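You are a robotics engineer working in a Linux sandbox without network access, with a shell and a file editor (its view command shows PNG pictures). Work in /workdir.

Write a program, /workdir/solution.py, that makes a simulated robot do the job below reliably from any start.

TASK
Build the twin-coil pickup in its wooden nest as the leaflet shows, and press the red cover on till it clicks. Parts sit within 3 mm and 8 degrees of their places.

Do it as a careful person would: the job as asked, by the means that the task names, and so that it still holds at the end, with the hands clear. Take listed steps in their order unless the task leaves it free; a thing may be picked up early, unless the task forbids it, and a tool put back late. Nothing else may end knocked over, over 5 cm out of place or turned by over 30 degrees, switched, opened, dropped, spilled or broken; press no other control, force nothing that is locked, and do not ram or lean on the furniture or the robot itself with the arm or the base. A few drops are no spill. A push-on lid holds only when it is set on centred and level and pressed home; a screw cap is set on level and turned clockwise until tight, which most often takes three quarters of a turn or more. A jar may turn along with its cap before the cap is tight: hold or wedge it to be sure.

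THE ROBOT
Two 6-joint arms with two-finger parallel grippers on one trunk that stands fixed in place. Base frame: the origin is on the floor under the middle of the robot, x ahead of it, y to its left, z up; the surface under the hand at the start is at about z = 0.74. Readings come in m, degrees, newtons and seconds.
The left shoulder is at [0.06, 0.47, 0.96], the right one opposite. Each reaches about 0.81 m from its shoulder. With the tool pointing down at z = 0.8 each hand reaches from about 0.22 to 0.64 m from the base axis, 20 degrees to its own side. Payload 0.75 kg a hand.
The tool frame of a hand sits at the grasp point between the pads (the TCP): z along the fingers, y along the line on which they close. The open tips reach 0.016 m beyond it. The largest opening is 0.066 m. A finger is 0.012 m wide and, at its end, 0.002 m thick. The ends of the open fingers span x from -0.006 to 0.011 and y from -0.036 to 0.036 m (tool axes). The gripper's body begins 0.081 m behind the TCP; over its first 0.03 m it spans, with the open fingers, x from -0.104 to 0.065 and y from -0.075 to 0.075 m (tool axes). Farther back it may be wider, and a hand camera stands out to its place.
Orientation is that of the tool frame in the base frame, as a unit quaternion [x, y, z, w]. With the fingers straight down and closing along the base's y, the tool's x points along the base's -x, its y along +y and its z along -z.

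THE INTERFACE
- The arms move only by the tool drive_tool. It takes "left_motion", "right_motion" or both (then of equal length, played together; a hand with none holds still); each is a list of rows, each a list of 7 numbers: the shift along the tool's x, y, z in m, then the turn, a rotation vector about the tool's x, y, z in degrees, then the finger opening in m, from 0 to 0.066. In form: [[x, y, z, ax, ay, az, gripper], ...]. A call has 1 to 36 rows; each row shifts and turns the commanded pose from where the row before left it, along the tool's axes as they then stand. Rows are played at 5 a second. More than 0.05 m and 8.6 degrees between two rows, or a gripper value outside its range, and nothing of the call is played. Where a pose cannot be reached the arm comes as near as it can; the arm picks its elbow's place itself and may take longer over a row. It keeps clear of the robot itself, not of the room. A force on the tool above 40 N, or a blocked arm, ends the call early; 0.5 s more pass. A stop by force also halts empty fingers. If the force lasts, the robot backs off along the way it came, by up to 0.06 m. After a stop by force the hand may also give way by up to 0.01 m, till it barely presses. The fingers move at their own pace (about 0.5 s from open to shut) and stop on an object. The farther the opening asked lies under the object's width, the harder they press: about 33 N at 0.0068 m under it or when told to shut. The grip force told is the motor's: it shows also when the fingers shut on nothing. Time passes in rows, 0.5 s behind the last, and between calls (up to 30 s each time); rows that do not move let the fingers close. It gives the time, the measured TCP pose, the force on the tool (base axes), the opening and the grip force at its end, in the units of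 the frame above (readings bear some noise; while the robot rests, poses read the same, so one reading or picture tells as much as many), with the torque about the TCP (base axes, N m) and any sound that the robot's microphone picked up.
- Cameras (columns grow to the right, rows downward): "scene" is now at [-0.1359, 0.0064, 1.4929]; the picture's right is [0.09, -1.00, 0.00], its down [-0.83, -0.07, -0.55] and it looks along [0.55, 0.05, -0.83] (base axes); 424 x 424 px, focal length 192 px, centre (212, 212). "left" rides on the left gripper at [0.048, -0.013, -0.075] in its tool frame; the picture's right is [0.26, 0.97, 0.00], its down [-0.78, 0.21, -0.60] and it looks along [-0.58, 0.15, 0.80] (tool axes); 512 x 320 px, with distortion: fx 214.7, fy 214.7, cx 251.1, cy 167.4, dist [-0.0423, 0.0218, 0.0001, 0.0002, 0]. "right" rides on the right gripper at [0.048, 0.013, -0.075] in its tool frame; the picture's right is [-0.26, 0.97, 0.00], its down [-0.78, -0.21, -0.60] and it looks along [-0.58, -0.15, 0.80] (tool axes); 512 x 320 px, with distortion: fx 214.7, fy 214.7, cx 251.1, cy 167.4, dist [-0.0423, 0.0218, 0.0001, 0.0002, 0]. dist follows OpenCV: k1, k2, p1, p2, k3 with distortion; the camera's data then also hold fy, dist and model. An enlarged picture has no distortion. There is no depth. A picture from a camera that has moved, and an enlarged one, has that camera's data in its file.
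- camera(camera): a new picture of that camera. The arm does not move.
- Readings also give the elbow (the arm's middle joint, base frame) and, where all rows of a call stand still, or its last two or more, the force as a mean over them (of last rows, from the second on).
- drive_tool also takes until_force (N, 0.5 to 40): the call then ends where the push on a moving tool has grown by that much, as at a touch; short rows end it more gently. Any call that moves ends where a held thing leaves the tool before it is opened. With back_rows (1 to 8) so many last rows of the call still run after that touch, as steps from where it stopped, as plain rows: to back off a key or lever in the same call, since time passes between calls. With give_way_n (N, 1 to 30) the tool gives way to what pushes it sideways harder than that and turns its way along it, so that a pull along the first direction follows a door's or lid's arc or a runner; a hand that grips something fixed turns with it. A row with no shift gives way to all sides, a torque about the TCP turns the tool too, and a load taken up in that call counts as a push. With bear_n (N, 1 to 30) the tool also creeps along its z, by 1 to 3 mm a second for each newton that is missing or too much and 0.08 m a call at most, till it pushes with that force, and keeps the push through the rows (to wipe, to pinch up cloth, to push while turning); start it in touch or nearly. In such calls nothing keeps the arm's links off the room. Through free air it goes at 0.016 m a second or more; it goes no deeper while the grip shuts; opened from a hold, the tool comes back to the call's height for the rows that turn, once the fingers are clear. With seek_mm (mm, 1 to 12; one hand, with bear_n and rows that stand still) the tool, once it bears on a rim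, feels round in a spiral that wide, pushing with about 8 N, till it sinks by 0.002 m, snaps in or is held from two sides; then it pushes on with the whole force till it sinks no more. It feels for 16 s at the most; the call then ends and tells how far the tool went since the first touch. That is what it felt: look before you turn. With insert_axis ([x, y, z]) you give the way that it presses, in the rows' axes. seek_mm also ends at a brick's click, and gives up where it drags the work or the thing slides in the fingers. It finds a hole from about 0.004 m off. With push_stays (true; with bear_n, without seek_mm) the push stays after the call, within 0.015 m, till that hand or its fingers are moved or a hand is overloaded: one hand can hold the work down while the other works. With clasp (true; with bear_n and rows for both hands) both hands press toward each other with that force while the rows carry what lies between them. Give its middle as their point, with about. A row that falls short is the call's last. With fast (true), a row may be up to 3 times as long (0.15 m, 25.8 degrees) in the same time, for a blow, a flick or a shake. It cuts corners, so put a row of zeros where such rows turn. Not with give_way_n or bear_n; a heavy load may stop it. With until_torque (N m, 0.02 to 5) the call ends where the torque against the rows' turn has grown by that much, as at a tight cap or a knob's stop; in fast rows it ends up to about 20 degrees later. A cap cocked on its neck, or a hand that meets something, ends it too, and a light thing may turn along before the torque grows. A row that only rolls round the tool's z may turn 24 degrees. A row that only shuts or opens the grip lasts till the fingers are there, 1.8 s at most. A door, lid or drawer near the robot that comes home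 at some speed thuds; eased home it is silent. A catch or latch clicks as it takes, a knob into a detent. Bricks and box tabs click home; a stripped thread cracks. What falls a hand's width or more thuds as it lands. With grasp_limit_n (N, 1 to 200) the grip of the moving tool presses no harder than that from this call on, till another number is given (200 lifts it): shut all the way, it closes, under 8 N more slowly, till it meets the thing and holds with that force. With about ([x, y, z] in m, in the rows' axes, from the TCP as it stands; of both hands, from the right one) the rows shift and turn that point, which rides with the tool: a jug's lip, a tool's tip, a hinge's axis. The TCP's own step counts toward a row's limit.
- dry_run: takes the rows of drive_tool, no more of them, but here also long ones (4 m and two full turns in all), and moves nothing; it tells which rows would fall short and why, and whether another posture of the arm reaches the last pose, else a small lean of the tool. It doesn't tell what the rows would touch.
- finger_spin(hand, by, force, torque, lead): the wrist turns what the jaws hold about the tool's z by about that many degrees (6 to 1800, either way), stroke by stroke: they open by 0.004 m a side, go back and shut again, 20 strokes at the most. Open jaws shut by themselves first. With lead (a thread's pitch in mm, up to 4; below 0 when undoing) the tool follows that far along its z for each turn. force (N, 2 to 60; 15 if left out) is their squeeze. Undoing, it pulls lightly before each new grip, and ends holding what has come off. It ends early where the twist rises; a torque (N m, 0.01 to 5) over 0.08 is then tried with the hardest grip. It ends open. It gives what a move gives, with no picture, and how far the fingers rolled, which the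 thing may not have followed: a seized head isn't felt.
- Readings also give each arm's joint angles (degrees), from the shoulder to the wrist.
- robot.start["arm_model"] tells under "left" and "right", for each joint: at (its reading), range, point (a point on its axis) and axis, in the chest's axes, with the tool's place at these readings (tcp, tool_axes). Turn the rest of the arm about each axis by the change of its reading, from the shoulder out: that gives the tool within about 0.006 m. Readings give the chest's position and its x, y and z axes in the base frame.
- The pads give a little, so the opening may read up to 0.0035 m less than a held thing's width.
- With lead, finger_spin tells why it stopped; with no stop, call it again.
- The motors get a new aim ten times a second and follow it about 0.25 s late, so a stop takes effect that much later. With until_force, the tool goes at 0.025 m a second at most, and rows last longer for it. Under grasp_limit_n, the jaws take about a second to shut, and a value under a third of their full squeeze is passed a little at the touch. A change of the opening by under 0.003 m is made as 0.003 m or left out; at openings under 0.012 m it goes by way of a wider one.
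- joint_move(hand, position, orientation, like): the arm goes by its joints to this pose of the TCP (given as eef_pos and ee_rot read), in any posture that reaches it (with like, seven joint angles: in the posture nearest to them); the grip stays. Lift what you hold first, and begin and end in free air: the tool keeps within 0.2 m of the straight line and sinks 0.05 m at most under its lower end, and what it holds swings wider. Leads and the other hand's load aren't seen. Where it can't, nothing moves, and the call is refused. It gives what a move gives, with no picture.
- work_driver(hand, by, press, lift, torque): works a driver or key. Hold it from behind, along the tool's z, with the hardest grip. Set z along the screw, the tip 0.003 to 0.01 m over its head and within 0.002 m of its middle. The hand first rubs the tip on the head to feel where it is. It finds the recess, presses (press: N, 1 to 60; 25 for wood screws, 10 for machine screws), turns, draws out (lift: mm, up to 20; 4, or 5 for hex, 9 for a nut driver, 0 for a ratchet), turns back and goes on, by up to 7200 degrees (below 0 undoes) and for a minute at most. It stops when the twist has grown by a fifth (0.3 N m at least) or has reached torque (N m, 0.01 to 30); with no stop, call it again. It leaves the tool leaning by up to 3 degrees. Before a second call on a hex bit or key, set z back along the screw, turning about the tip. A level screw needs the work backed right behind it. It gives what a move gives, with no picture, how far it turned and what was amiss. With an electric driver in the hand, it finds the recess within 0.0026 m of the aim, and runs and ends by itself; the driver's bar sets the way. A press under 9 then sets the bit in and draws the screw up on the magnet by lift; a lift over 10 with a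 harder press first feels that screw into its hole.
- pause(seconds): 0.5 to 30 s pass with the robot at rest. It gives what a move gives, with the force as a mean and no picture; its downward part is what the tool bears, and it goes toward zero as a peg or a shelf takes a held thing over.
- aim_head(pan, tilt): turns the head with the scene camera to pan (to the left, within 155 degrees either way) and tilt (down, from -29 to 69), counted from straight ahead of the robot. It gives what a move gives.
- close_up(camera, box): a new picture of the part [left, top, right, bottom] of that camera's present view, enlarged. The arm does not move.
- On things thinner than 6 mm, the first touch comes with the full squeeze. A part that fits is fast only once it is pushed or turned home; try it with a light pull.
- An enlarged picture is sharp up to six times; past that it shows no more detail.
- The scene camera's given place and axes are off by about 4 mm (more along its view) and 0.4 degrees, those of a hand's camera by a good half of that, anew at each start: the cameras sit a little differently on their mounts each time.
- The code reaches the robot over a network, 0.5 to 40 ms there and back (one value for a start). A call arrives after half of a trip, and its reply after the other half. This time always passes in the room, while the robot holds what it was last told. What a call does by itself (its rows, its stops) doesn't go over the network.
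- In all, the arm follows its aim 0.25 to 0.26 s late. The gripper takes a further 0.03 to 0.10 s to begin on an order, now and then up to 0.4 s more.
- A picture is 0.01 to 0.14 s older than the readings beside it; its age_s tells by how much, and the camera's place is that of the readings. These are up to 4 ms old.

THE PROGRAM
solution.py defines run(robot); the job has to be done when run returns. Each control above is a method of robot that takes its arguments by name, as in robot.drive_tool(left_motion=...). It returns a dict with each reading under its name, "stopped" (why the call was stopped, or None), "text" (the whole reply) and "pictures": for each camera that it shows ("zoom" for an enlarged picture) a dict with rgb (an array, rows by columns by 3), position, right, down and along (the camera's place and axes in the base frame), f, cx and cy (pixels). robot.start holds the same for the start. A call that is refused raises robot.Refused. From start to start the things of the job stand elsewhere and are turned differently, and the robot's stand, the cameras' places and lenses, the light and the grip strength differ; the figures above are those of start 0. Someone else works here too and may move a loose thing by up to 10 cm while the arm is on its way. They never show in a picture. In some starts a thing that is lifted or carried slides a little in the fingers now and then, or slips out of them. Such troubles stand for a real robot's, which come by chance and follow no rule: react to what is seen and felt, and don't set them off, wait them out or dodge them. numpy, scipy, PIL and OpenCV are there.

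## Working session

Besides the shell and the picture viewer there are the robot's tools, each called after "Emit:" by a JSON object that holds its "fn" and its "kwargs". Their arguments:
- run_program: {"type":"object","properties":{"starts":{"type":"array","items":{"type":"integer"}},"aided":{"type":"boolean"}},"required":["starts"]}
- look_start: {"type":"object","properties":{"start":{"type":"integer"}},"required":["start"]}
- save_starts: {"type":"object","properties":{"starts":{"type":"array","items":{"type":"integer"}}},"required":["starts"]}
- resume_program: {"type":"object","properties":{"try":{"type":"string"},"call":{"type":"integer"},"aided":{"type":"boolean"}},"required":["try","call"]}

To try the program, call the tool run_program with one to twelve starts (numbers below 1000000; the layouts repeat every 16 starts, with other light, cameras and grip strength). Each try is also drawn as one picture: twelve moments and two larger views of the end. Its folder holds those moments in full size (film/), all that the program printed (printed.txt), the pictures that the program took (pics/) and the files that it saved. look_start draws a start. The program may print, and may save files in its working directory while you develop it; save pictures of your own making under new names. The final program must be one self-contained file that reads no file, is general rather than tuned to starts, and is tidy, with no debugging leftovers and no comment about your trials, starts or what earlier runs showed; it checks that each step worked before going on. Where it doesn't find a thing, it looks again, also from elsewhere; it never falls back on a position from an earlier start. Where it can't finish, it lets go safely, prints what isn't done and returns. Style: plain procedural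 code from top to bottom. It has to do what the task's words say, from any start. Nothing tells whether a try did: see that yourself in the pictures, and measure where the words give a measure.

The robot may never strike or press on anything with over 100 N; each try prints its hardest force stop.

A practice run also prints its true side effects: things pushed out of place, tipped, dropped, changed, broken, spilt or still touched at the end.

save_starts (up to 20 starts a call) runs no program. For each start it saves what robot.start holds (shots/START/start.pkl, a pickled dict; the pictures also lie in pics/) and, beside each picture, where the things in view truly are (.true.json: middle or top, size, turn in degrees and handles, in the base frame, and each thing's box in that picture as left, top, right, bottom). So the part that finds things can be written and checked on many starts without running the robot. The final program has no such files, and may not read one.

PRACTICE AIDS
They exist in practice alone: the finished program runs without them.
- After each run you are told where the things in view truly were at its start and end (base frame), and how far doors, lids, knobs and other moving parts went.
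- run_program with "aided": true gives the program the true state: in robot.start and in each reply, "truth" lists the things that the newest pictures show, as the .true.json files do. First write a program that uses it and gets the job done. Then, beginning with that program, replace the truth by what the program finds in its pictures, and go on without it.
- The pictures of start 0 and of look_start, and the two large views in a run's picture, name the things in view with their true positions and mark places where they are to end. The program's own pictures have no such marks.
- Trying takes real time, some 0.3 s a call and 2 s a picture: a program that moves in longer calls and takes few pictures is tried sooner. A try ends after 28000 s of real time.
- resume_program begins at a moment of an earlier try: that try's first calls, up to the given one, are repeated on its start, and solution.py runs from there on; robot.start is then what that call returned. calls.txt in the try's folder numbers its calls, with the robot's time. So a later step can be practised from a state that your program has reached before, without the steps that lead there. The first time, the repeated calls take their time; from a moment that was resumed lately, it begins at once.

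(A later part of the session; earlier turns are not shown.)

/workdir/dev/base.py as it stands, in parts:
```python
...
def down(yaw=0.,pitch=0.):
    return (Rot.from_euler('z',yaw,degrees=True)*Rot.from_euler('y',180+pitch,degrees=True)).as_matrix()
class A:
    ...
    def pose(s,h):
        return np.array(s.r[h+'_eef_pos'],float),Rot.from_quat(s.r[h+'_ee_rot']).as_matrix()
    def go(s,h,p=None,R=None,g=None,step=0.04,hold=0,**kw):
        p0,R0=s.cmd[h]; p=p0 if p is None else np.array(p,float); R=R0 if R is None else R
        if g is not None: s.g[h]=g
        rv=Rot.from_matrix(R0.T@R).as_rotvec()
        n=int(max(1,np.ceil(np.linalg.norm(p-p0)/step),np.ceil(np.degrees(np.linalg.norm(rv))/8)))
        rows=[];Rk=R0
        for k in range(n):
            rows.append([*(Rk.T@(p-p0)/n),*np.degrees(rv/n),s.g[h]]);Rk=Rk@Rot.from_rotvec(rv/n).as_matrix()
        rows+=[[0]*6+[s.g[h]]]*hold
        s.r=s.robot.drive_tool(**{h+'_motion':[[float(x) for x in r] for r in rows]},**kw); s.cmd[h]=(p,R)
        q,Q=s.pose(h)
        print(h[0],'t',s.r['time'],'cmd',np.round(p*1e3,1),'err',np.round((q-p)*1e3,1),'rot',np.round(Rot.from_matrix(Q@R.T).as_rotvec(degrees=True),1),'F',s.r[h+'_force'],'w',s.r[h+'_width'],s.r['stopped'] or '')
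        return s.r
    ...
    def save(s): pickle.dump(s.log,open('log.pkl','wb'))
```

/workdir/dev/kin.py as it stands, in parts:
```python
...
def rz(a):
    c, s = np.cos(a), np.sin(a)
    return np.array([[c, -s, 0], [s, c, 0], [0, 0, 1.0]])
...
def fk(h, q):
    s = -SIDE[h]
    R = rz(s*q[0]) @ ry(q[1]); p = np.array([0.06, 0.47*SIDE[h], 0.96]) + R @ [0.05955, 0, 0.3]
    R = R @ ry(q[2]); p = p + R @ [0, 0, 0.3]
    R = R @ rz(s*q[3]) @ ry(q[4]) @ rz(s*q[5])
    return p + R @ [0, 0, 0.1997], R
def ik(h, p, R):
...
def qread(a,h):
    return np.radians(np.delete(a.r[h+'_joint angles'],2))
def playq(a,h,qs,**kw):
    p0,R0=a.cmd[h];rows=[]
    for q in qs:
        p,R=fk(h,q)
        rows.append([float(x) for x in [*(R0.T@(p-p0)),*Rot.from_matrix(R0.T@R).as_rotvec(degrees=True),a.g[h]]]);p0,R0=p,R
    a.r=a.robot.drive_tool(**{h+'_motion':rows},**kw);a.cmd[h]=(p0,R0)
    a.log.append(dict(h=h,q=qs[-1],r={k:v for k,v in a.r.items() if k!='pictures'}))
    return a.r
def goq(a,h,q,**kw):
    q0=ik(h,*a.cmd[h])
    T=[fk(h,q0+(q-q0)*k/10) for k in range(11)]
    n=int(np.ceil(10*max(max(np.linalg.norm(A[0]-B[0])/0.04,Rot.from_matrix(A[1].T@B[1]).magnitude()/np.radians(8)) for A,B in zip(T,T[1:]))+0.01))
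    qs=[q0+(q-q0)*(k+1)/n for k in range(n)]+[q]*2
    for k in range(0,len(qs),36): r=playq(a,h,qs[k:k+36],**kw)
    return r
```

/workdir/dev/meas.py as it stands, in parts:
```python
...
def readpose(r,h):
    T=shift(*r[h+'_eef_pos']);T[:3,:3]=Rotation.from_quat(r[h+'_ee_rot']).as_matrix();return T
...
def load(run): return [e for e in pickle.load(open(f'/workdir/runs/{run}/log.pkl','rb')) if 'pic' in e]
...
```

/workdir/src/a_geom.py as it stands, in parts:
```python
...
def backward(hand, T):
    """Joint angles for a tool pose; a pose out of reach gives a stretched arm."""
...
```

```bash
cd /workdir
cat > /tmp/t8.py <<'E'
exec(open('/workdir/dev/meas.py').read())
L=pickle.load(open('runs/010_start0/log.pkl','rb'))
M=[e for e in L if 'q' in e and e['h']=='left']
P=[e for e in L if 'pic' in e and e['h']=='left']
q=M[41]['q'];print(q/DEG)
for e in P[40:58]:
    r=e['r'];print(r['time'],np.delete(r['left_joint angles'],2)-q/DEG,(backward('left',readpose(r,'left'))-q)/DEG,np.array(r['left_eef_pos'])*1e3,r['left_force'],r['left_width'])
print(P[41]['r']['text'])
E
python3 /tmp/t8.py; tail -30 runs/009_start0/solution.py; head -60 runs/009_start0/out.txt
```

```text
[ 36.65  32.9   86.02  16.58  41.43 146.36]
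104.6 [-0.15 -0.9   0.68  0.72  0.47 -1.06] [-0.14 -0.81  0.54  0.77  0.62 -1.11] [471.9 115.4 855.6] [-7.2, 5.5, 0.6] 0.066
106.3 [-0.15 -0.8   0.58  0.22  0.47 -0.36] [-0.1  -0.83  0.58  0.16  0.38 -0.21] [472.9 116.2 855.4] [-6.1, 5.0, 1.5] 0.05
108.1 [-0.15 -0.8   0.48  0.52  0.17 -0.66] [-0.15 -0.76  0.46  0.57  0.24 -0.69] [473.6 115.2 855.8] [-3.2, 1.8, 1.8] 0.0299
109.6 [-0.15 -0.8   0.48  0.42  0.17 -0.66] [-0.11 -0.72  0.4   0.26  0.25 -0.6 ] [473.9 115.4 855.6] [-3.3, 2.4, 0.9] 0.0121
111.3 [-0.15 -0.8   0.48  0.62  0.17 -0.66] [-0.15 -0.69  0.36  0.56  0.27 -0.67] [473.9 115.  855.7] [-4.1, 1.9, 1.1] 0.0
113.7 [-0.15 -0.7   0.48  1.02  0.17 -0.96] [-0.17 -0.72  0.43  1.08  0.24 -0.93] [473.3 114.3 855.9] [1.6, -0.1, -0.4] 0.066
116.0 [ 0.05 -0.7   0.38  0.32  0.27 -0.46] [ 0.1  -0.7   0.33  0.28  0.26 -0.33] [472.8 113.6 855.8] [-5.4, 4.1, 0.5] 0.066
118.2 [-0.15 -0.7   0.28  0.22  0.07 -0.26] [-0.17 -0.65  0.27  0.16  0.13 -0.09] [475.2 115.5 855.7] [0.2, 1.0, 1.3] 0.066
120.5 [-0.15  1.5   0.28  0.12  0.27 -0.16] [-0.14  1.54  0.25 -0.01  0.33 -0.01] [471.2 118.4 834.9] [5.1, -3.0, -2.6] 0.066
122.7 [-0.15 -1.    0.28  0.62 -0.03 -0.56] [-0.15 -1.    0.43  0.52 -0.11 -0.47] [475.2 114.5 858.6] [1.0, 0.4, 1.6] 0.066
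125.0 [-0.15 -0.8   0.78  0.52 -0.03 -0.56] [-0.11 -0.77  0.7   0.4   0.11 -0.42] [472.9 115.9 854.6] [-7.2, 5.4, 0.1] 0.066
127.2 [-0.15 -0.8  -0.12  0.62  0.17 -0.66] [-0.18 -0.74 -0.16  0.64  0.24 -0.65] [476.5 113.2 859.3] [2.8, -2.1, 2.1] 0.066
129.5 [-0.15 -0.7  -0.12  0.42  0.27 -0.16] [-0.11 -0.69 -0.09  0.36  0.3  -0.09] [475.8 113.6 858.2] [-1.1, 1.2, 2.3] 0.066
131.7 [-0.15 -0.7  -0.12  0.42  0.37 -0.36] [-0.16 -0.68 -0.05  0.44  0.39 -0.34] [475.6 114.1 857.8] [0.2, -0.4, 1.5] 0.066
134.0 [-0.15 -0.6  -0.02  0.62  0.57 -0.56] [-0.14 -0.64  0.02  0.63  0.42 -0.56] [474.8 113.9 857.1] [-1.6, 0.0, 2.2] 0.066
136.2 [-0.15 -0.6  -0.02  0.52  0.17 -0.56] [-0.16 -0.59 -0.08  0.48  0.24 -0.5 ] [476.  113.8 857.3] [-1.6, 1.0, 0.9] 0.066
138.5 [-0.15 -0.6  -0.02  0.42  0.27 -0.36] [-0.18 -0.56 -0.08  0.48  0.3  -0.41] [475.9 114.1 856.9] [-3.5, 2.7, 1.0] 0.066
140.8 [-0.15 -0.5  -0.02  0.62  0.27 -0.56] [-0.18 -0.54 -0.07  0.66  0.28 -0.53] [475.7 113.8 856.8] [-1.1, 0.0, 0.7] 0.066
time: 106.3
left_eef_pos: [0.4729, 0.1162, 0.8554]
left_ee_rot: [0.849, -0.488, 0.165, 0.118]
left_force: [-6.1, 5.0, 1.5]
left_mean force: [-6.38, 4.79, 0.52]
left_wrist_torque: [-0.01, 0.03, 0.03]
left_width: 0.05
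left_grip_force: 0.1
left_joint angles: [36.5, 32.1, 0.0, 86.6, 16.8, 41.9, 146.0]
left_elbow: [0.2289, 0.345, 1.1831]
right_eef_pos: [0.2986, -0.47, 0.9985]
right_ee_rot: [0.002, 1.0, 0.01, -0.001]
right_force: [0.3, 0.0, 0.1]
right_mean force: [0.63, 0.05, 0.12]
right_wrist_torque: [0.01, 0.02, -0.06]
right_width: 0.066
right_grip_force: 0.0
right_joint angles: [-0.9, -21.4, 0.0, 123.5, 1.1, 78.1, -1.0]
right_elbow: [0.006, -0.469, 1.2612]
left joints allow a turn about the tool's z of: [320.0, -30.0]
chest position: [0.0001, -0.0, 0.9599]
chest axes: [[1.0, 0.0, 0.0], [0.0, 1.0, 0.0], [0.0, 0.0, 1.0]]
head pan, tilt: [0.0, 50.9]
    return a.r
def goq(a,h,q,**kw):
    q0=ik(h,*a.cmd[h]); n=int(np.ceil(np.abs(q-q0)@[1,1,1,0.7,0.7,0.7]/np.radians(4.5)))+1
    qs=[q0+(q-q0)*(k+1)/n for k in range(n)]
    for k in range(0,n,36): r=playq(a,h,qs[k:k+36],**kw)
    return r
def run(robot):
    sys.stdout=open('out.txt','w')
    a=A(robot); h='right'
    a.go('left',[0.3,0.4,1.0],down())
    q=ik(h,np.array([0.47,-0.05,0.86]),down(90,-25))
    goq(a,h,q)
    def show(tag): print(tag,a.r['time'],np.round(np.degrees(qread(a,h)-q),2),np.round(1e3*(a.pose(h)[0]-a.cmd[h][0]),1),np.round(1e3*(a.pose(h)[0]-fk(h,qread(a,h))[0]),1))
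    show('start')
    for k in range(6):
        playq(a,h,[q+np.radians(0.002*(k+1))]);show('tiny')
    for k in range(12):
        playq(a,h,[q+np.radians([0.1*(k+1),0,0,0,0,0])]);show('j1')
    for k in range(6):
        playq(a,h,[q+np.radians([1.2,0,0,0,0,2*(k+1)])]);show('j6')
    for k in range(6):
        goq(a,h,q-np.radians(3));goq(a,h,q);show('rep')
    for k in range(3):
        a.r=robot.pause(seconds=2);show('pause')
    for k in range(4):
        goq(a,h,q-np.radians(3));playq(a,h,[q-np.radians(d) for d in np.linspace(3,0,16)]);show('slow')
    p,R=a.cmd[h]
    for k in range(12):
        a.go(h,p-[0,0,0.002*(k+1)]);show('z')
    a.save();sys.stdout.flush()
l t 1.9 cmd [ 300.  400. 1000.] err [ 3.  -2.6 -2.2] rot [-0.5  0.5 -0.2] F [6.4, -2.1, 0.9] w 0.066 
start 9.7 [ 0.3  -0.59  0.2  -0.22  0.4   0.5 ] [-2.5  0.7  4.5] [ 0.6 -0.3  0.2]
tiny 10.4 [ 0.2  -0.39 -0.1  -0.12  0.5   0.4 ] [-1.6  1.4  4.6] [0.3 0.3 0.6]
tiny 11.1 [ 0.2  -0.39 -0.1  -0.12  0.5   0.4 ] [-1.3  1.5  4.8] [0.5 0.4 0.7]
tiny 11.8 [ 0.2  -0.39 -0.2  -0.12  0.5   0.2 ] [-1.1  1.5  4.8] [0.3 0.1 0.1]
tiny 12.5 [ 0.2  -0.39 -0.2  -0.02  0.5   0.2 ] [-1.   1.4  4.8] [ 0.6 -0.3 -0. ]
tiny 13.2 [ 0.2  -0.39 -0.2  -0.02  0.5   0.2 ] [-1.   1.5  4.7] [ 0.5 -0.2 -0.2]
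tiny 13.9 [ 0.2  -0.39 -0.2  -0.02  0.5   0.2 ] [-1.   1.5  4.7] [ 0.5 -0.2 -0.2]
j1 14.7 [ 0.2  -0.39 -0.2  -0.02  0.5   0.2 ] [-0.5  0.7  4.5] [ 0.5 -0.3 -0.2]
j1 15.4 [ 0.2  -0.39 -0.3  -0.02  0.5   0.2 ] [0.4 0.1 4.5] [ 0.2 -0.5 -0.8]
j1 16.1 [ 0.2  -0.29 -0.3  -0.02  0.5   0.2 ] [ 1.1 -0.6  4.5] [ 0.3 -0.4  0.2]
j1 16.8 [ 0.2  -0.29 -0.3   0.28  0.3  -0.4 ] [ 1.8 -0.2  4.8] [ 0.2 -0.2  0. ]
j1 17.5 [ 0.2  -0.29 -0.3   0.28  0.3  -0.4 ] [ 2.5 -0.9  4.6] [ 0.1 -0.2 -0.2]
j1 18.2 [ 0.3  -0.29 -0.3   0.28  0.3  -0.4 ] [ 2.6 -1.1  4.5] [ 0.2 -0.4 -0.3]
j1 18.9 [ 0.4  -0.29 -0.2   0.28  0.3  -0.4 ] [ 2.3 -0.7  4.2] [0.2 0.3 0. ]
j1 19.7 [ 0.5  -0.29 -0.2   0.28  0.2  -0.3 ] [ 2.5 -0.5  4.3] [0.1 0.4 0. ]
j1 20.4 [ 0.6  -0.29 -0.2   0.28  0.2  -0.2 ] [ 2.3 -0.7  4. ] [-0.   0.2 -0.3]
j1 21.1 [ 0.7  -0.29 -0.2   0.28  0.6  -0.1 ] [ 1.3 -1.4  3.8] [ 0.1  0.1 -0.2]
j1 21.8 [ 0.8  -0.29 -0.3   0.28  0.6  -0.1 ] [ 1.7 -1.5  4.3] [ 0.2 -0.3 -0.3]
j1 22.5 [ 0.8  -0.19 -0.3   0.18  0.6  -0.1 ] [ 2.2 -1.8  4.3] [-0.1  0.4  0.9]
j6 23.2 [ 0.8  -0.19 -0.3   0.38  0.5   1.2 ] [ 2.2 -1.1  4.4] [-0.1  0.5  0.7]
j6 24.0 [ 0.9  -0.19 -0.3   0.08  0.4   3.7 ] [ 2.2 -1.2  3.9] [-0.1  0.2  0.4]
j6 24.9 [ 0.9  -0.19 -0.2   0.28  0.2   5.4 ] [ 2.3 -0.7  3.6] [0.  0.2 0.3]
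j6 25.7 [ 0.9  -0.19 -0.2   0.38  0.2   7.2 ] [ 2.  -0.3  3.6] [-0.1  0.4  0.2]
j6 26.4 [ 1.   -0.19 -0.3   0.08  0.3   9.5 ] [ 1.9 -0.9  3.2] [ 0.  -0.4 -0.4]
j6 27.1 [ 1.   -0.19 -0.3   0.08  0.5  11.8 ] [ 1.4 -1.2  3.2] [ 0.1 -0.3 -0.2]
rep 30.6 [-0.2  -0.79 -0.4  -0.12 -0.3  -0.3 ] [ 4.7  0.7 10.1] [-0.4 -0.1 -0.4]
rep 33.7 [-0.2  -0.59 -0.8  -0.02  0.3  -0.4 ] [ 4.7  1.  10.3] [ 0.4 -0.1 -0.2]
rep 36.7 [-0.3  -0.59 -0.9  -0.02  0.4  -0.5 ] [ 5.4  0.3 10.6] [ 0.3 -0.2 -0.4]
rep 39.7 [-0.3  -0.59 -0.7   0.18  0.1  -0.6 ] [4.8 1.3 9.8] [-0.2  0.4 -0.5]
rep 42.8 [-0.2  -0.79 -0.5  -0.02 -0.   -0.2 ] [ 4.6  0.6 10.5] [ 0.2 -0.3 -0.5]
rep 45.9 [-0.3  -0.59 -1.   -0.12  0.6  -0.3 ] [ 4.6  0.9 10.8] [-0.4  0.6 -0.6]
pause 48.4 [-0.2  -0.49 -0.8  -0.02  0.7  -0.3 ] [3.4 0.1 9.4] [ 0.4 -0.3  0.2]
pause 50.9 [-0.2  -0.49 -0.7  -0.02  0.7  -0.3 ] [2.8 0.2 8.4] [ 0.2  0.1 -0.2]
pause 53.4 [-0.2  -0.39 -0.7  -0.02  0.7  -0.3 ] [2.4 0.3 7.7] [-0.1  0.3  0.1]
slow 58.7 [-0.1  -0.69 -0.7  -0.22  0.1   0.1 ] [ 4.5  1.5 10.8] [ 0.2  0.  -0.1]
slow 63.9 [-0.2  -0.59 -0.7  -0.02  0.1  -0.1 ] [ 4.8  0.9 10.5] [ 0.2 -0.2  0.4]
slow 69.1 [-0.2  -0.39 -1.1  -0.32  0.5   0.4 ] [4.7 1.1 9.4] [-0.3  0.3 -0.4]
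slow 74.4 [-0.3  -0.49 -0.9   0.28  0.2  -0.2 ] [ 5.3  1.2 10.8] [ 0.1 -0.2  0.3]
r t 75.1 cmd [470. -50. 858.] err [3.9 1.5 9.7] rot [ 0.7 -0.5 -0.2] F [-2.2, -1.0, 0.9] w 0.066 
z 75.1 [-0.2  -0.29 -0.8   0.08  0.3   0.  ] [3.9 1.5 9.7] [0.1 0.5 0.2]
r t 75.8 cmd [470. -50. 856.] err [ 3.9  1.1 10.3] rot [ 0.7 -0.5 -0.2] F [0.0, -0.6, 2.5] w 0.066 
z 75.8 [-0.2  -0.19 -0.8   0.08  0.3   0.  ] [ 3.9  1.1 10.3] [ 0.2  0.2 -0.2]
r t 76.5 cmd [470. -50. 854.] err [ 3.8  1.2 11. ] rot [ 0.7 -0.5 -0.2] F [2.1, 1.6, 3.7] w 0.066 
z 76.5 [-0.2  -0.09 -0.7   0.08  0.1   0.  ] [ 3.8  1.2 11. ] [-0.   0.4 -0. ]
r t 77.2 cmd [470. -50. 852.] err [ 3.6  1.2 10. ] rot [ 0.5 -0.4 -0.3] F [0.2, -0.4, 2.3] w 0.066 
z 77.2 [-0.1   0.21 -0.7   0.08 -0.1   0.  ] [ 3.6  1.2 10. ] [ 0.3 -0.3 -0.1]
r t 78.0 cmd [470. -50. 850.] err [ 3.7  1.3 10.7] rot [ 0.5 -0.6 -0.2] F [2.9, 2.0, 2.4] w 0.066 
z 78.0 [-0.1   0.21 -0.4   0.18 -0.5  -0.3 ] [ 3.7  1.3 10.7] [ 0.4 -0.2 -0. ]
r t 78.7 cmd [470. -50. 848.] err [ 3.8  1.3 11.1] rot [ 0.5 -0.6 -0.2] F [1.2, 0.3, 3.2] w 0.066 
z 78.7 [-0.1   0.41 -0.4   0.18 -0.6  -0.3 ] [ 3.8  1.3 11.1] [ 0.5 -0.1  0.3]
r t 79.4 cmd [470. -50. 846.] err [ 3.8  1.6 11.2] rot [ 0.5 -0.6 -0.2] F [0.8, 1.4, 2.5] w 0.066 
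z 79.4 [-0.1   0.61 -0.4   0.28 -0.9  -0.5 ] [ 3.8  1.6 11.2] [ 0.  -0.2  0.1]
r t 80.1 cmd [470. -50. 844.] err [ 4.   1.6 11.5] rot [ 0.6 -0.5 -0.2] F [1.8, 2.0, 2.5] w 0.066 
z 80.1 [-0.1   0.71 -0.3   0.38 -1.1  -0.6 ] [ 4.   1.6 11.5] [ 0.2 -0.3 -0.2]
r t 80.8 cmd [470. -50. 842.] err [ 3.5  1.7 10.3] rot [ 0.4 -0.5 -0.2] F [-1.1, -0.3, 2.7] w 0.066 
z 80.8 [-0.1   1.01 -0.3   0.38 -1.2  -0.6 ] [ 3.5  1.7 10.3] [-0.1 -0.  -0.4]
r t 81.5 cmd [470. -50. 840.] err [ 3.6  2.1 11.1] rot [ 0.5 -0.5 -0.2] F [2.3, 1.8, 2.6] w 0.066 
z 81.5 [-0.1   1.11 -0.1   0.48 -1.6  -0.8 ] [ 3.6  2.1 11.1] [-0.2  0.3  0.2]
r t 82.2 cmd [470. -50. 838.] err [ 3.6  2.1 10.6] rot [ 0.5 -0.6 -0.3] F [0.7, 0.5, 2.4] w 0.066 
```

```bash
cd /workdir; cat dev/base.py dev/kin.py - > solution.py <<'E'
def run(robot):
    sys.stdout=open('out.txt','w')
    np.set_printoptions(suppress=True,linewidth=200)
    a=A(robot); h='right'
    a.go('left',[0.3,0.4,1.0],down())
    q=ik(h,np.array([0.47,-0.05,0.86]),down(90,-25)@rz(np.pi))
    print(np.degrees(q))
    goq(a,h,q)
    def show(tag):
        qc=ik(h,*a.cmd[h]); qq=qread(a,h); p,R=fk(h,qq)
        J=np.array([np.r_[fk(h,qq+1e-6*e)[0]-p,Rot.from_matrix(fk(h,qq+1e-6*e)[1]@R.T).as_rotvec()]/1e-6 for e in np.eye(6)])
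        print(tag,a.r['time'],np.round(np.degrees((qq+ik(h,*a.pose(h)))/2-qc),2),np.round(1e3*(a.pose(h)[0]-a.cmd[h][0]),1),np.round(J@np.r_[a.r[h+'_force'],a.r[h+'_wrist_torque']],1))
    show('start')
    for k in range(12): a.go(h);show('zero')
    for k in range(6): a.go(h,hold=8);show('zero8')
    for k in range(6): a.r=robot.pause(seconds=1);show('pause')
    for k in range(8): a.go(h,g=0.02+0.01*(k%2));show('grip')
    for k in range(20):
        playq(a,h,[q+np.radians([0,0,0,0.1*(k+1),0,0])]);show('j4')
    for k in range(20):
        playq(a,h,[q+np.radians([0,0,0,2,0.1*(k+1),0])]);show('j5')
    print(robot.dry_run(right_motion=[[0,0,0.001,0,0,0,0.03]])['text'])
    a.save();sys.stdout.flush()
E
```

```text
(no output)
```

Emit:
{"fn": "run_program", "kwargs": {"starts": [0], "aided": true}}

```text
start 0: the program ran to its end; ended at 73 s after 75 calls; force stops 0; side effects: none; picture: runs/011_start0/film.png
truly, at the start (base frame, m): green pickup base middle [0.358, -0.019, 0.762], turned -92.0 degrees; grey bar magnet middle [0.298, -0.211, 0.744], turned -68.0 degrees; wound coil middle [0.549, -0.199, 0.747], turned -120.0 degrees; grey bar magnet middle [0.478, -0.179, 0.744], turned 65.0 degrees; wound coil middle [0.39, -0.213, 0.747], turned -168.0 degrees; steel pole piece middle [0.509, 0.055, 0.75], turned -70.0 degrees; steel pole piece middle [0.614, 0.176, 0.75], turned 100.0 degrees; steel pole piece middle [0.63, -0.169, 0.75], turned -125.0 degrees; steel pole piece middle [0.418, 0.168, 0.75], turned 98.0 degrees; steel pole piece middle [0.43, 0.027, 0.75], turned -172.0 degrees; steel pole piece middle [0.33, 0.075, 0.75], turned -76.0 degrees; steel pole piece middle [0.366, 0.162, 0.75], turned -156.0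 degrees; steel pole piece middle [0.302, 0.164, 0.75], turned -58.0 degrees; red pickup cover middle [0.619, -0.021, 0.754], turned 89.0 degrees; silver knurled nut middle [0.375, 0.255, 0.744], turned -90.0 degrees; silver knurled nut middle [0.435, 0.255, 0.744], turned -90.0 degrees
truly, at the end (base frame, m): green pickup base middle [0.358, -0.019, 0.762], turned -92.0 degrees; grey bar magnet middle [0.298, -0.211, 0.744], turned -68.0 degrees; wound coil middle [0.549, -0.199, 0.747], turned -120.0 degrees; grey bar magnet middle [0.478, -0.179, 0.744], turned 65.0 degrees; wound coil middle [0.39, -0.213, 0.747], turned -168.0 degrees; steel pole piece middle [0.509, 0.055, 0.75], turned -70.0 degrees; steel pole piece middle [0.614, 0.176, 0.75], turned 100.0 degrees; steel pole piece middle [0.418, 0.168, 0.75], turned 98.0 degrees; steel pole piece middle [0.43, 0.027, 0.75], turned -172.0 degrees; steel pole piece middle [0.33, 0.075, 0.75], turned -76.0 degrees; steel pole piece middle [0.366, 0.162, 0.75], turned -156.0 degrees; steel pole piece middle [0.302, 0.164, 0.75], turned -58.0 degrees; red pickup cover middle [0.619, -0.021, 0.754], turned 89.0 degrees; tapered control panel middle [0.37, 0.4, 0.751], turned -90.0 degrees; silver knurled nut middle [0.375, 0.255, 0.744], turned -90.0 degrees; silver knurled nut middle [0.435, 0.255, 0.744], turned -90.0 degrees
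```

```bash
cd /workdir; cat $(ls -d runs/* | tail -1)/out.txt
```

```text
l t 1.9 cmd [ 300.  400. 1000.] err [ 3.  -2.6 -2.2] rot [-0.5  0.5 -0.2] F [6.4, -2.1, 0.9] w 0.066 
[ 39.3018428   42.58581608  66.80290056  23.11805043  56.40082515 118.79520526]
start 5.5 [ 0.1  -0.75  0.56  0.25  0.29 -0.35] [-3.   0.   4.3] [ 0.7  0.4  2.6 -0.2  2.1 -0. ]
r t 6.2 cmd [470. -50. 860.] err [-2.7  0.1  4.3] rot [0.1 0.1 0.4] F [-7.1, -5.5, 0.5] w 0.066 
zero 6.2 [ 0.1  -0.67  0.45  0.29  0.27 -0.35] [-2.7  0.1  4.3] [ 0.8  0.7  2.5 -0.2  1.9 -0. ]
r t 6.9 cmd [470. -50. 860.] err [-2.5  0.1  4.3] rot [0.2 0.  0.3] F [-6.0, -4.9, 0.6] w 0.066 
zero 6.9 [ 0.09 -0.7   0.51  0.33  0.17 -0.36] [-2.5  0.1  4.3] [ 0.6  0.6  2.1 -0.2  1.6  0. ]
r t 7.6 cmd [470. -50. 860.] err [-2.5  0.4  4.7] rot [0.3 0.1 0.4] F [-4.9, -3.4, 1.1] w 0.066 
zero 7.6 [ 0.08 -0.68  0.45  0.4   0.24 -0.42] [-2.5  0.4  4.7] [ 0.8  0.1  1.4 -0.1  1.3 -0.1]
r t 8.3 cmd [470. -50. 860.] err [-2.4  0.4  4.7] rot [0.3 0.1 0.4] F [-5.2, -4.4, 1.6] w 0.066 
zero 8.3 [ 0.07 -0.67  0.39  0.4   0.24 -0.42] [-2.4  0.4  4.7] [ 0.4 -0.1  1.5 -0.1  1.4 -0. ]
r t 9.0 cmd [470. -50. 860.] err [-2.3  0.5  4.7] rot [0.3 0.1 0.4] F [-4.3, -4.1, 1.1] w 0.066 
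zero 9.0 [ 0.07 -0.66  0.36  0.39  0.26 -0.42] [-2.3  0.5  4.7] [ 0.2  0.   1.4 -0.1  1.2 -0. ]
r t 9.8 cmd [470. -50. 860.] err [-2.1  0.5  4.7] rot [0.3 0.1 0.4] F [-4.7, -4.4, 1.0] w 0.066 
zero 9.8 [ 0.07 -0.64  0.33  0.39  0.27 -0.42] [-2.1  0.5  4.7] [ 0.2  0.1  1.5 -0.2  1.3 -0. ]
r t 10.5 cmd [470. -50. 860.] err [-2.   0.5  4.7] rot [ 0.3 -0.1  0.3] F [-4.9, -3.5, 1.5] w 0.066 
zero 10.5 [ 0.09 -0.68  0.4   0.34  0.16 -0.36] [-2.   0.5  4.7] [ 0.7 -0.2  1.3 -0.   1.2 -0. ]
r t 11.2 cmd [470. -50. 860.] err [-1.7  0.3  4.6] rot [ 0.3 -0.1  0.3] F [-4.0, -3.8, 1.7] w 0.066 
zero 11.2 [ 0.02 -0.62  0.38  0.34  0.17 -0.37] [-1.7  0.3  4.6] [ 0.2 -0.3  1.1 -0.2  1.1 -0. ]
r t 11.9 cmd [470. -50. 860.] err [-1.6  0.3  4.6] rot [ 0.3 -0.1  0.3] F [-3.7, -3.4, 1.8] w 0.066 
zero 11.9 [ 0.02 -0.61  0.32  0.34  0.13 -0.37] [-1.6  0.3  4.6] [ 0.3 -0.5  0.9 -0.1  1.  -0.1]
r t 12.6 cmd [470. -50. 860.] err [-1.5  0.4  4.5] rot [ 0.3 -0.1  0.3] F [-4.2, -3.1, 1.1] w 0.066 
zero 12.6 [ 0.02 -0.59  0.29  0.34  0.14 -0.37] [-1.5  0.4  4.5] [ 0.6  0.   1.2 -0.   1.1 -0. ]
r t 13.3 cmd [470. -50. 860.] err [-1.5  0.4  4.5] rot [ 0.3 -0.1  0.3] F [-4.9, -4.2, 0.9] w 0.066 
zero 13.3 [ 0.02 -0.59  0.29  0.34  0.14 -0.37] [-1.5  0.4  4.5] [ 0.4  0.1  1.5 -0.1  1.2 -0. ]
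r t 14.1 cmd [470. -50. 860.] err [-1.4  0.4  4.4] rot [ 0.3 -0.1  0.3] F [-4.5, -1.5, 1.7] w 0.066 
zero 14.1 [ 0.01 -0.58  0.28  0.34  0.14 -0.37] [-1.4  0.4  4.4] [ 1.3 -0.5  0.8  0.2  1.  -0. ]
r t 16.4 cmd [470. -50. 860.] err [-1.2  0.4  4.3] rot [ 0.3 -0.1  0.3] F [-3.4, -1.9, 0.3] w 0.066 
zero8 16.4 [ 0.01 -0.56  0.25  0.34  0.15 -0.38] [-1.2  0.4  4.3] [ 0.7  0.3  1.  -0.   0.8 -0. ]
r t 18.7 cmd [470. -50. 860.] err [-1.3  0.6  4. ] rot [ 0.3 -0.1  0.3] F [-3.0, -2.2, 0.1] w 0.066 
zero8 18.7 [ 0.02 -0.49  0.2   0.34  0.13 -0.37] [-1.3  0.6  4. ] [ 0.4  0.4  1.1 -0.   0.8  0. ]
r t 21.0 cmd [470. -50. 860.] err [-1.2  0.6  3.8] rot [ 0.3 -0.1  0.3] F [-2.6, -2.3, 1.4] w 0.066 
zero8 21.0 [ 0.01 -0.47  0.19  0.34  0.12 -0.38] [-1.2  0.6  3.8] [ 0.2 -0.4  0.6 -0.1  0.7 -0. ]
r t 23.3 cmd [470. -50. 860.] err [-1.1  0.6  3.6] rot [ 0.3 -0.   0.2] F [-1.9, -2.5, 0.1] w 0.066 
zero8 23.3 [ 0.02 -0.42  0.2   0.33  0.09 -0.3 ] [-1.1  0.6  3.6] [-0.1  0.3  0.8 -0.2  0.6 -0.1]
r t 25.6 cmd [470. -50. 860.] err [-0.9  0.7  3.3] rot [ 0.3 -0.   0.2] F [-2.1, -1.6, 1.0] w 0.066 
zero8 25.6 [ 0.01 -0.38  0.17  0.34  0.09 -0.31] [-0.9  0.7  3.3] [ 0.3 -0.3  0.4 -0.   0.5 -0. ]
r t 27.9 cmd [470. -50. 860.] err [-0.9  0.6  3.1] rot [ 0.3 -0.   0.2] F [-1.2, -1.8, 1.2] w 0.066 
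zero8 27.9 [ 0.01 -0.38  0.19  0.34  0.08 -0.32] [-0.9  0.6  3.1] [-0.2 -0.5  0.2 -0.1  0.3 -0. ]
pause 29.5 [ 0.   -0.37  0.18  0.34  0.02 -0.33] [-0.8  0.6  2.9] [-0.2 -0.1  0.6 -0.1  0.5 -0. ]
pause 31.0 [ 0.   -0.31  0.18  0.35  0.01 -0.33] [-0.8  0.6  2.8] [ 0.5 -0.9  0.2  0.1  0.6 -0. ]
pause 32.5 [-0.01 -0.3   0.21  0.36 -0.01 -0.36] [-0.7  0.4  2.4] [-0.3 -0.6  0.2 -0.1  0.4  0. ]
pause 34.0 [-0.01 -0.3   0.21  0.36 -0.02 -0.36] [-0.7  0.4  2.3] [ 0.1 -0.5 -0.   0.   0.2 -0. ]
pause 35.5 [-0.01 -0.29  0.22  0.36 -0.03 -0.37] [-0.7  0.4  2.1] [-0.4 -0.4  0.2 -0.2  0.3 -0. ]
pause 37.0 [-0.01 -0.3   0.23  0.37 -0.04 -0.38] [-0.7  0.3  2. ] [ 0.3 -0.   0.6 -0.   0.5 -0. ]
r t 38.1 cmd [470. -50. 860.] err [-0.8  0.3  1.9] rot [0.2 0.  0.3] F [0.0, 1.1, 1.3] w 0.0202 
grip 38.1 [-0.01 -0.26  0.15  0.4   0.11 -0.52] [-0.8  0.3  1.9] [ 0.5 -0.7 -0.5  0.2  0.   0. ]
r t 38.9 cmd [470. -50. 860.] err [-0.6 -0.1  1.7] rot [0.2 0.1 0. ] F [-1.8, -2.3, 1.2] w 0.0303 
grip 38.9 [-0.03 -0.28  0.22  0.29  0.05 -0.19] [-0.6 -0.1  1.7] [-0.2 -0.3  0.5 -0.1  0.5  0. ]
r t 39.6 cmd [470. -50. 860.] err [-0.9  0.4  1.8] rot [0.3 0.1 0.2] F [0.4, 0.7, 0.6] w 0.0202 
grip 39.6 [-0.02 -0.25  0.17  0.46  0.1  -0.38] [-0.9  0.4  1.8] [ 0.2 -0.3 -0.3  0.1 -0.  -0. ]
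r t 40.3 cmd [470. -50. 860.] err [-0.7 -0.4  1.5] rot [0.1 0.  0.2] F [-4.9, -3.7, 0.3] w 0.0303 
grip 40.3 [-0.02 -0.26  0.19  0.16  0.12 -0.31] [-0.7 -0.4  1.5] [ 0.5  0.3  1.5 -0.   1.   0. ]
r t 41.2 cmd [470. -50. 860.] err [-0.9  0.   1.6] rot [0.2 0.1 0.4] F [0.0, 0.3, 1.6] w 0.0202 
grip 41.2 [-0.02 -0.19  0.14  0.33  0.17 -0.46] [-0.9  0.   1.6] [ 0.2 -0.9 -0.5  0.1  0.  -0. ]
r t 42.1 cmd [470. -50. 860.] err [-0.1  0.7  1.6] rot [ 0.4 -0.1  0.1] F [4.2, 3.3, 1.1] w 0.0303 
grip 42.1 [-0.02 -0.19  0.18  0.44 -0.19 -0.45] [-0.1  0.7  1.6] [-0.4 -1.  -1.7  0.2 -0.9 -0. ]
r t 43.0 cmd [470. -50. 860.] err [-0.   0.1  1.4] rot [ 0.2 -0.2  0.3] F [-0.1, -0.8, 1.4] w 0.0202 
grip 43.0 [-0.01 -0.19  0.16  0.19 -0.15 -0.45] [-0.   0.1  1.4] [-0.3 -0.8 -0.3  0.  -0.   0. ]
r t 44.0 cmd [470. -50. 860.] err [-1.2  0.7  1.5] rot [0.4 0.2 0.3] F [-3.1, -1.4, 0.9] w 0.0303 
grip 44.0 [-0.02 -0.18  0.18  0.6   0.04 -0.57] [-1.2  0.7  1.5] [ 0.7 -0.4  0.5  0.1  0.5 -0. ]
j4 44.7 [-0.02 -0.2   0.21  0.55  0.08 -0.58] [-1.2  0.4  1.4] [ 0.8  0.1  1.2 -0.   0.9 -0. ]
j4 45.4 [-0.02 -0.2   0.21  0.45  0.08 -0.58] [-1.   0.1  1.3] [ 0.4  0.5  1.5 -0.1  0.9 -0. ]
j4 46.1 [-0.07 -0.19  0.19  0.35  0.09 -0.58] [-0.8 -0.1  1.2] [ 0.7  0.3  1.2  0.   0.8 -0. ]
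j4 46.8 [-0.02 -0.16  0.14  0.23  0.05 -0.38] [-0.3 -0.1  1.1] [-0.2 -0.4 -0.4  0.  -0.1 -0. ]
j4 47.5 [ 0.   -0.17  0.15  0.05  0.01 -0.28] [-0.2 -0.4  0.9] [ 0.5 -0.2  0.3  0.   0.4 -0.1]
j4 48.3 [ 0.   -0.17  0.15 -0.05  0.01 -0.28] [-0.1 -0.6  0.7] [ 0.1 -0.4  0.2 -0.   0.3 -0.1]
j4 49.0 [ 0.01 -0.16  0.14 -0.15  0.02 -0.28] [ 0.1 -0.7  0.6] [ 0.2 -0.3  0.2  0.   0.4 -0. ]
j4 49.7 [-0.03 -0.16 -0.12 -0.15  0.43  0.25] [-0.1 -0.9  1.5] [ 1.   1.3  3.  -0.3  1.9 -0. ]
j4 50.4 [-0.02 -0.19 -0.05 -0.17  0.33  0.26] [ 0.  -1.   1.5] [ 1.   0.7  2.  -0.1  1.4 -0. ]
j4 51.1 [-0.02 -0.18 -0.08 -0.26  0.36  0.18] [ 0.2 -1.1  1.5] [ 0.7  0.4  1.6 -0.1  1.2 -0.1]
j4 51.9 [-0.02 -0.11 -0.12 -0.37  0.38  0.19] [ 0.4 -1.2  1.5] [ 0.2  0.7  2.2 -0.3  1.4 -0. ]
j4 52.6 [-0.01 -0.1  -0.21  0.12  0.3  -0.09] [0.1 0.4 2.3] [ 0.1 -0.5  0.1 -0.   0.4 -0. ]
j4 53.3 [-0.01 -0.09 -0.22  0.02  0.3  -0.09] [0.3 0.2 2.1] [-0.1 -0.5 -0.1 -0.   0.2 -0. ]
j4 54.0 [-0.01 -0.09 -0.22 -0.08  0.3  -0.09] [ 0.4 -0.   2. ] [ 0.4 -0.1  0.3  0.1  0.4 -0. ]
j4 54.8 [-0.01 -0.09 -0.34 -0.06  0.51  0.33] [0.2 0.1 2.6] [ 0.6  0.6  2.3 -0.2  1.6 -0. ]
j4 55.5 [-0.02 -0.07 -0.41 -0.09  0.53  0.29] [0.3 0.  2.5] [ 0.3  0.5  1.7 -0.2  1.2 -0. ]
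j4 56.2 [-0.02 -0.07 -0.43 -0.2   0.54  0.3 ] [ 0.4 -0.1  2.5] [ 0.   0.1  1.2 -0.2  1.  -0. ]
j4 57.0 [-0.02 -0.05 -0.45 -0.3   0.56  0.31] [ 0.7 -0.2  2.4] [ 0.1  0.4  1.3 -0.2  1.  -0. ]
j4 57.7 [-0.01 -0.04 -0.47 -0.4   0.56  0.32] [ 0.8 -0.4  2.3] [ 0.3  0.9  2.3 -0.3  1.5  0. ]
j4 58.4 [ 0.01 -0.06 -0.44  0.33  0.49  0.04] [-0.2  1.5  3.2] [ 1.9  0.7  2.6  0.1  1.8 -0. ]
j5 59.1 [ 0.01 -0.05 -0.52  0.32  0.46  0.05] [0.3 1.7 3.3] [ 0.8  1.   2.5 -0.2  1.6 -0. ]
j5 59.8 [-0.    0.03 -0.59  0.13  0.45  0.07] [0.9 1.4 3.2] [ 0.2  0.5  1.8 -0.2  1.2  0. ]
j5 60.5 [-0.    0.05 -0.62  0.13  0.37 -0.01] [1.2 1.6 3.2] [-0.  -0.2  0.1  0.   0.2  0. ]
j5 61.2 [-0.    0.04 -0.58  0.13  0.23  0.06] [1.5 1.7 3.1] [-0.1 -0.6 -0.1  0.   0.1  0. ]
j5 62.0 [-0.    0.03 -0.57  0.05  0.56  0.21] [0.4 1.  2.9] [ 0.4  0.5  2.4 -0.2  1.7  0. ]
j5 62.7 [-0.    0.05 -0.65  0.06  0.49  0.14] [0.7 1.3 3. ] [ 0.7  0.3  1.1 -0.   0.8 -0. ]
j5 63.4 [ 0.    0.04 -0.63  0.05  0.35  0.21] [1.  1.4 2.9] [ 0.2 -0.2 -0.1  0.   0.1 -0. ]
j5 64.1 [ 0.    0.04 -0.57  0.06  0.25  0.21] [1.3 1.6 2.9] [-0.2 -0.6 -0.4  0.1 -0.1  0. ]
j5 64.8 [-0.    0.02 -0.53  0.07  0.5   0.28] [0.4 1.  2.7] [ 0.7  1.1  2.9 -0.2  1.8  0. ]
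j5 65.5 [-0.    0.02 -0.58  0.07  0.41  0.28] [0.7 1.2 2.8] [ 0.5  0.7  1.6 -0.1  1.1  0. ]
j5 66.2 [-0.    0.02 -0.58  0.02  0.31  0.28] [1.  1.3 2.9] [ 0.  -1.2 -0.6  0.2  0.   0. ]
j5 67.0 [-0.    0.03 -0.58  0.02  0.2   0.27] [1.3 1.5 2.7] [-0.1 -0.7 -0.5  0.  -0.1 -0. ]
j5 67.7 [ 0.    0.02 -0.56  0.03  0.08  0.27] [1.6 1.6 2.7] [ 0.3 -0.3 -0.1  0.2  0.1  0. ]
j5 68.4 [-0.01  0.06 -0.63 -0.02  0.57  0.33] [0.5 0.8 2.3] [ 0.7  0.5  2.  -0.1  1.4  0. ]
j5 69.1 [-0.01  0.13 -0.65  0.16  0.5   0.2 ] [0.6 1.2 2.4] [ 0.4 -0.7 -0.4  0.2  0.   0. ]
j5 69.8 [-0.01  0.09 -0.55  0.2   0.28  0.19] [0.9 1.4 2.4] [ 0.4 -0.7 -0.5  0.2  0.   0. ]
j5 70.5 [-0.02  0.08 -0.54  0.2   0.17  0.18] [1.2 1.4 2.3] [ 0.4 -0.2 -0.2  0.1  0.   0. ]
j5 71.3 [-0.02  0.11 -0.6   0.1   0.66  0.24] [0.  0.7 2.2] [ 0.   0.7  1.9 -0.3  1.2 -0. ]
j5 72.0 [-0.02  0.11 -0.62  0.1   0.62  0.24] [0.4 0.8 2.4] [ 0.9  1.   2.7 -0.1  1.8  0. ]
j5 72.7 [-0.03  0.12 -0.63  0.1   0.53  0.24] [0.8 1.  2.4] [ 0.1  0.1  0.8 -0.1  0.6  0. ]
every row is in reach
```

```bash
cd /workdir; sed -i "s/^        print(h\[0\],'t'/        if not getattr(s,'quiet',0): print(h[0],'t'/" dev/base.py; cat dev/base.py dev/kin.py - > solution.py <<'E'
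def run(robot):
    sys.stdout=open('out.txt','w')
    np.set_printoptions(suppress=True,linewidth=200)
    a=A(robot); h='right';a.quiet=1
    a.go('left',[0.3,0.4,1.0],down())
    q=ik(h,np.array([0.47,-0.05,0.86]),down(90,-25)@rz(np.pi))
    goq(a,h,q)
    def show(tag):
        qc=ik(h,*a.cmd[h]); qq=qread(a,h); p,R=fk(h,qq)
        print(tag,a.r['time'],np.round(np.degrees((qq+ik(h,*a.pose(h)))/2-qc),2),np.round(1e3*(a.pose(h)[0]-a.cmd[h][0]),1),np.round(a.r[h+'_force']))
    for tag,kw in [('gw',dict(give_way_n=30)),('uf',dict(until_force=40)),('fast',dict(fast=True)),('jm',None)]:
        goq(a,h,q);a.r=robot.pause(seconds=30)
        for k in range(12):
            qq=q+np.radians([0,0,0,0,0.1*(k+1),0])
            if kw: playq(a,h,[qq],**kw)
            else:
                p,R=fk(h,qq);a.r=robot.joint_move(hand=h,position=p.tolist(),orientation=Rot.from_matrix(R).as_quat().tolist(),like=np.insert(np.degrees(qq),2,0).tolist());a.cmd[h]=(p,R)
            show(tag)
        print([l for l in a.r['text'].split('\n') if not l.startswith(('left','right','chest','head'))])
    a.save();sys.stdout.flush()
E
```

```text
(no output)
```

Emit:
{"fn": "run_program", "kwargs": {"starts": [0], "aided": true}}

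```text
start 0: the program ran to its end; ended at 167 s after 58 calls; force stops 0; side effects: none; picture: runs/012_start0/film.png
truly, at the start (base frame, m): green pickup base middle [0.358, -0.019, 0.762], turned -92.0 degrees; grey bar magnet middle [0.298, -0.211, 0.744], turned -68.0 degrees; wound coil middle [0.549, -0.199, 0.747], turned -120.0 degrees; grey bar magnet middle [0.478, -0.179, 0.744], turned 65.0 degrees; wound coil middle [0.39, -0.213, 0.747], turned -168.0 degrees; steel pole piece middle [0.509, 0.055, 0.75], turned -70.0 degrees; steel pole piece middle [0.614, 0.176, 0.75], turned 100.0 degrees; steel pole piece middle [0.63, -0.169, 0.75], turned -125.0 degrees; steel pole piece middle [0.418, 0.168, 0.75], turned 98.0 degrees; steel pole piece middle [0.43, 0.027, 0.75], turned -172.0 degrees; steel pole piece middle [0.33, 0.075, 0.75], turned -76.0 degrees; steel pole piece middle [0.366, 0.162, 0.75], turned -156.0 degrees; steel pole piece middle [0.302, 0.164, 0.75], turned -58.0 degrees; red pickup cover middle [0.619, -0.021, 0.754], turned 89.0 degrees; silver knurled nut middle [0.375, 0.255, 0.744], turned -90.0 degrees; silver knurled nut middle [0.435, 0.255, 0.744], turned -90.0 degrees
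truly, at the end (base frame, m): green pickup base middle [0.358, -0.019, 0.762], turned -92.0 degrees; grey bar magnet middle [0.298, -0.211, 0.744], turned -68.0 degrees; wound coil middle [0.549, -0.199, 0.747], turned -120.0 degrees; grey bar magnet middle [0.478, -0.179, 0.744], turned 65.0 degrees; wound coil middle [0.39, -0.213, 0.747], turned -168.0 degrees; steel pole piece middle [0.509, 0.055, 0.75], turned -70.0 degrees; steel pole piece middle [0.614, 0.176, 0.75], turned 100.0 degrees; steel pole piece middle [0.63, -0.169, 0.75], turned -125.0 degrees; steel pole piece middle [0.418, 0.168, 0.75], turned 98.0 degrees; steel pole piece middle [0.43, 0.027, 0.75], turned -172.0 degrees; steel pole piece middle [0.33, 0.075, 0.75], turned -76.0 degrees; steel pole piece middle [0.366, 0.162, 0.75], turned -156.0 degrees; steel pole piece middle [0.302, 0.164, 0.75], turned -58.0 degrees; red pickup cover middle [0.619, -0.021, 0.754], turned 89.0 degrees; tapered control panel middle [0.37, 0.4, 0.751], turned -90.0 degrees; silver knurled nut middle [0.375, 0.255, 0.744], turned -90.0 degrees
```

```bash
cd /workdir; cat $(ls -d runs/* | tail -1)/out.txt
```

```text
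gw 37.8 [-0.   -0.31  0.38  0.39 -0.27 -0.46] [-0.8  0.4  1.4] [-1. -1.  1.]
gw 38.5 [-0.   -0.31  0.38  0.39 -0.37 -0.46] [-0.5  0.5  1.3] [-1.  1.  1.]
gw 39.2 [-0.01 -0.25  0.26  0.32  0.23 -0.28] [-1.7 -0.3  0.9] [-7. -6. -0.]
gw 39.9 [-0.02 -0.23  0.22  0.38  0.17 -0.32] [-1.3 -0.1  1.1] [-7. -6. -0.]
gw 40.6 [-0.02 -0.22  0.19  0.38  0.09 -0.31] [-0.9  0.2  1.2] [-1. -1.  0.]
gw 41.4 [-0.02 -0.16  0.2   0.38 -0.02 -0.31] [-0.6  0.3  1.2] [-1. -1.  1.]
gw 42.1 [-0.02 -0.16  0.2   0.38 -0.12 -0.32] [-0.3  0.5  1.2] [-1. -1.  1.]
gw 42.8 [-0.   -0.16  0.21  0.31 -0.25 -0.27] [0.  0.6 1.1] [3. 2. 1.]
gw 43.5 [-0.   -0.18  0.25  0.3   0.12 -0.27] [-1.3 -0.1  0.8] [-5. -3. -0.]
gw 44.2 [ 0.   -0.18  0.23  0.3   0.03 -0.26] [-0.9  0.1  1. ] [-5. -4. -0.]
gw 44.9 [-0.   -0.17  0.17  0.3  -0.06 -0.26] [-0.5  0.3  1. ] [-2. -2. -1.]
gw 45.7 [-0.   -0.17  0.17  0.25 -0.16 -0.26] [-0.2  0.4  1.1] [-3. -2.  0.]
['time: 45.7']
uf 78.0 [-0.07  0.18 -0.45  0.1   0.63 -0.  ] [-0.1  0.2  0.6] [-1. -1.  0.]
uf 78.7 [-0.07  0.18 -0.5   0.1   0.52 -0.01] [0.2 0.3 0.5] [-1. -0.  0.]
uf 79.4 [-0.07  0.18 -0.44  0.11  0.42 -0.01] [0.5 0.5 0.5] [4. 2. 2.]
uf 80.2 [-0.07  0.17 -0.41  0.11  0.3  -0.02] [0.7 0.5 0.5] [4. 3. 1.]
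uf 80.9 [-0.07  0.17 -0.39  0.12  0.18 -0.03] [0.9 0.7 0.3] [4. 3. 1.]
uf 81.6 [-0.06  0.13  0.21  0.15 -0.22 -0.04] [-0.4 -0.4 -2.5] [5. 4. 0.]
uf 82.3 [-0.06  0.13  0.21  0.26 -0.3  -0.07] [-0.3 -0.  -2.3] [ 1.  2. -1.]
uf 83.0 [-0.07  0.13  0.22  0.27 -0.41 -0.08] [ 0.   0.  -2.4] [1. 0. 1.]
uf 83.7 [-0.07  0.12  0.29  0.27 -0.52 -0.13] [ 0.2  0.2 -2.4] [4. 4. 0.]
uf 84.4 [-0.08  0.12  0.3   0.49 -0.41 -0.7 ] [-0.2  0.1 -2.3] [ 1.  3. -0.]
uf 85.2 [-0.1   0.16  0.24  0.54 -0.41 -0.72] [-0.   0.2 -2.4] [ 3.  2. -0.]
uf 86.0 [-0.1   0.12  0.3   0.19 -0.09 -0.38] [-0.7 -1.2 -2.8] [-0. -1.  0.]
['time: 86.0']
fast 118.3 [-0.09  0.21 -0.16  0.22  0.26 -0.11] [-0.2 -0.3 -1.4] [-1.  0.  1.]
fast 119.0 [-0.09  0.23 -0.19  0.22  0.17 -0.1 ] [ 0.2 -0.1 -1.4] [3. 2. 1.]
fast 119.8 [-0.1   0.2   0.06  0.25 -0.13 -0.17] [ 0.2 -0.5 -2.2] [5. 4. 0.]
fast 120.5 [-0.11  0.24  0.05  0.34 -0.14 -0.18] [ 0.3 -0.3 -2.2] [ 3.  4. -0.]
fast 121.2 [-0.11  0.23  0.07  0.35 -0.25 -0.18] [ 0.5 -0.1 -2.3] [3. 2. 1.]
fast 121.9 [-0.09  0.23  0.26  0.35 -0.39 -0.29] [ 0.1 -0.3 -3.2] [5. 4. 1.]
fast 122.6 [-0.1   0.23  0.27  0.47 -0.48 -0.33] [ 0.2 -0.  -3.1] [2. 3. 1.]
fast 123.3 [-0.1   0.22  0.31  0.47 -0.6  -0.34] [ 0.4  0.  -3.2] [3. 2. 0.]
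fast 124.1 [-0.12  0.24  0.27  0.18 -0.28 -0.19] [ 0.1 -1.2 -3.8] [ 2.  2. -0.]
fast 124.9 [-0.11  0.22  0.32  0.24 -0.41 -0.19] [ 0.2 -1.1 -3.8] [ 2.  3. -0.]
fast 125.6 [-0.11  0.2   0.42  0.25 -0.54 -0.16] [ 0.4 -1.  -3.8] [ 3.  2. -2.]
fast 126.3 [-0.12  0.21  0.37  0.37 -0.17 -0.56] [-0.7 -1.2 -3.6] [-1. -0. -0.]
['time: 126.3']
jm 158.7 [-0.18  0.25  0.07  0.02  0.07 -0.35] [ 0.2 -1.8 -3.2] [2. 1. 2.]
jm 159.4 [-0.18  0.34  0.13  0.02 -0.05 -0.33] [ 0.4 -1.9 -4.3] [ 1. -0.  3.]
jm 160.1 [-0.17  0.33  0.17  0.03 -0.17 -0.33] [ 0.5 -1.7 -4.4] [0. 1. 3.]
jm 160.8 [-0.2   0.34  0.2   0.11 -0.28 -0.4 ] [ 0.7 -1.7 -4.6] [2. 1. 2.]
jm 161.5 [-0.09  0.4   0.22 -0.23  0.07  0.06] [-0.6 -2.4 -5.7] [-5. -3.  1.]
jm 162.2 [-0.09  0.4   0.24 -0.23 -0.05  0.05] [-0.4 -2.3 -5.8] [-4. -3.  2.]
jm 162.9 [-0.09  0.4   0.26 -0.23 -0.17  0.05] [-0.2 -2.1 -5.8] [1. 0. 1.]
jm 163.7 [-0.09  0.38  0.3  -0.22 -0.29  0.03] [ 0.  -2.2 -5.9] [2. 1. 2.]
jm 164.4 [-0.09  0.4   0.34 -0.24 -0.34  0.05] [ 0.  -2.1 -6.1] [3. 2. 2.]
jm 165.1 [-0.07  0.4   0.35 -0.17 -0.18  0.04] [-0.7 -2.1 -6.3] [-4. -4.  1.]
jm 165.8 [-0.07  0.43  0.31 -0.19 -0.21  0.06] [-0.5 -2.  -6.5] [0. 0. 1.]
jm 166.5 [-0.08  0.47  0.24 -0.14 -0.22  0.05] [-0.3 -1.9 -6.6] [ 0. -1.  2.]
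['time: 166.5']
```

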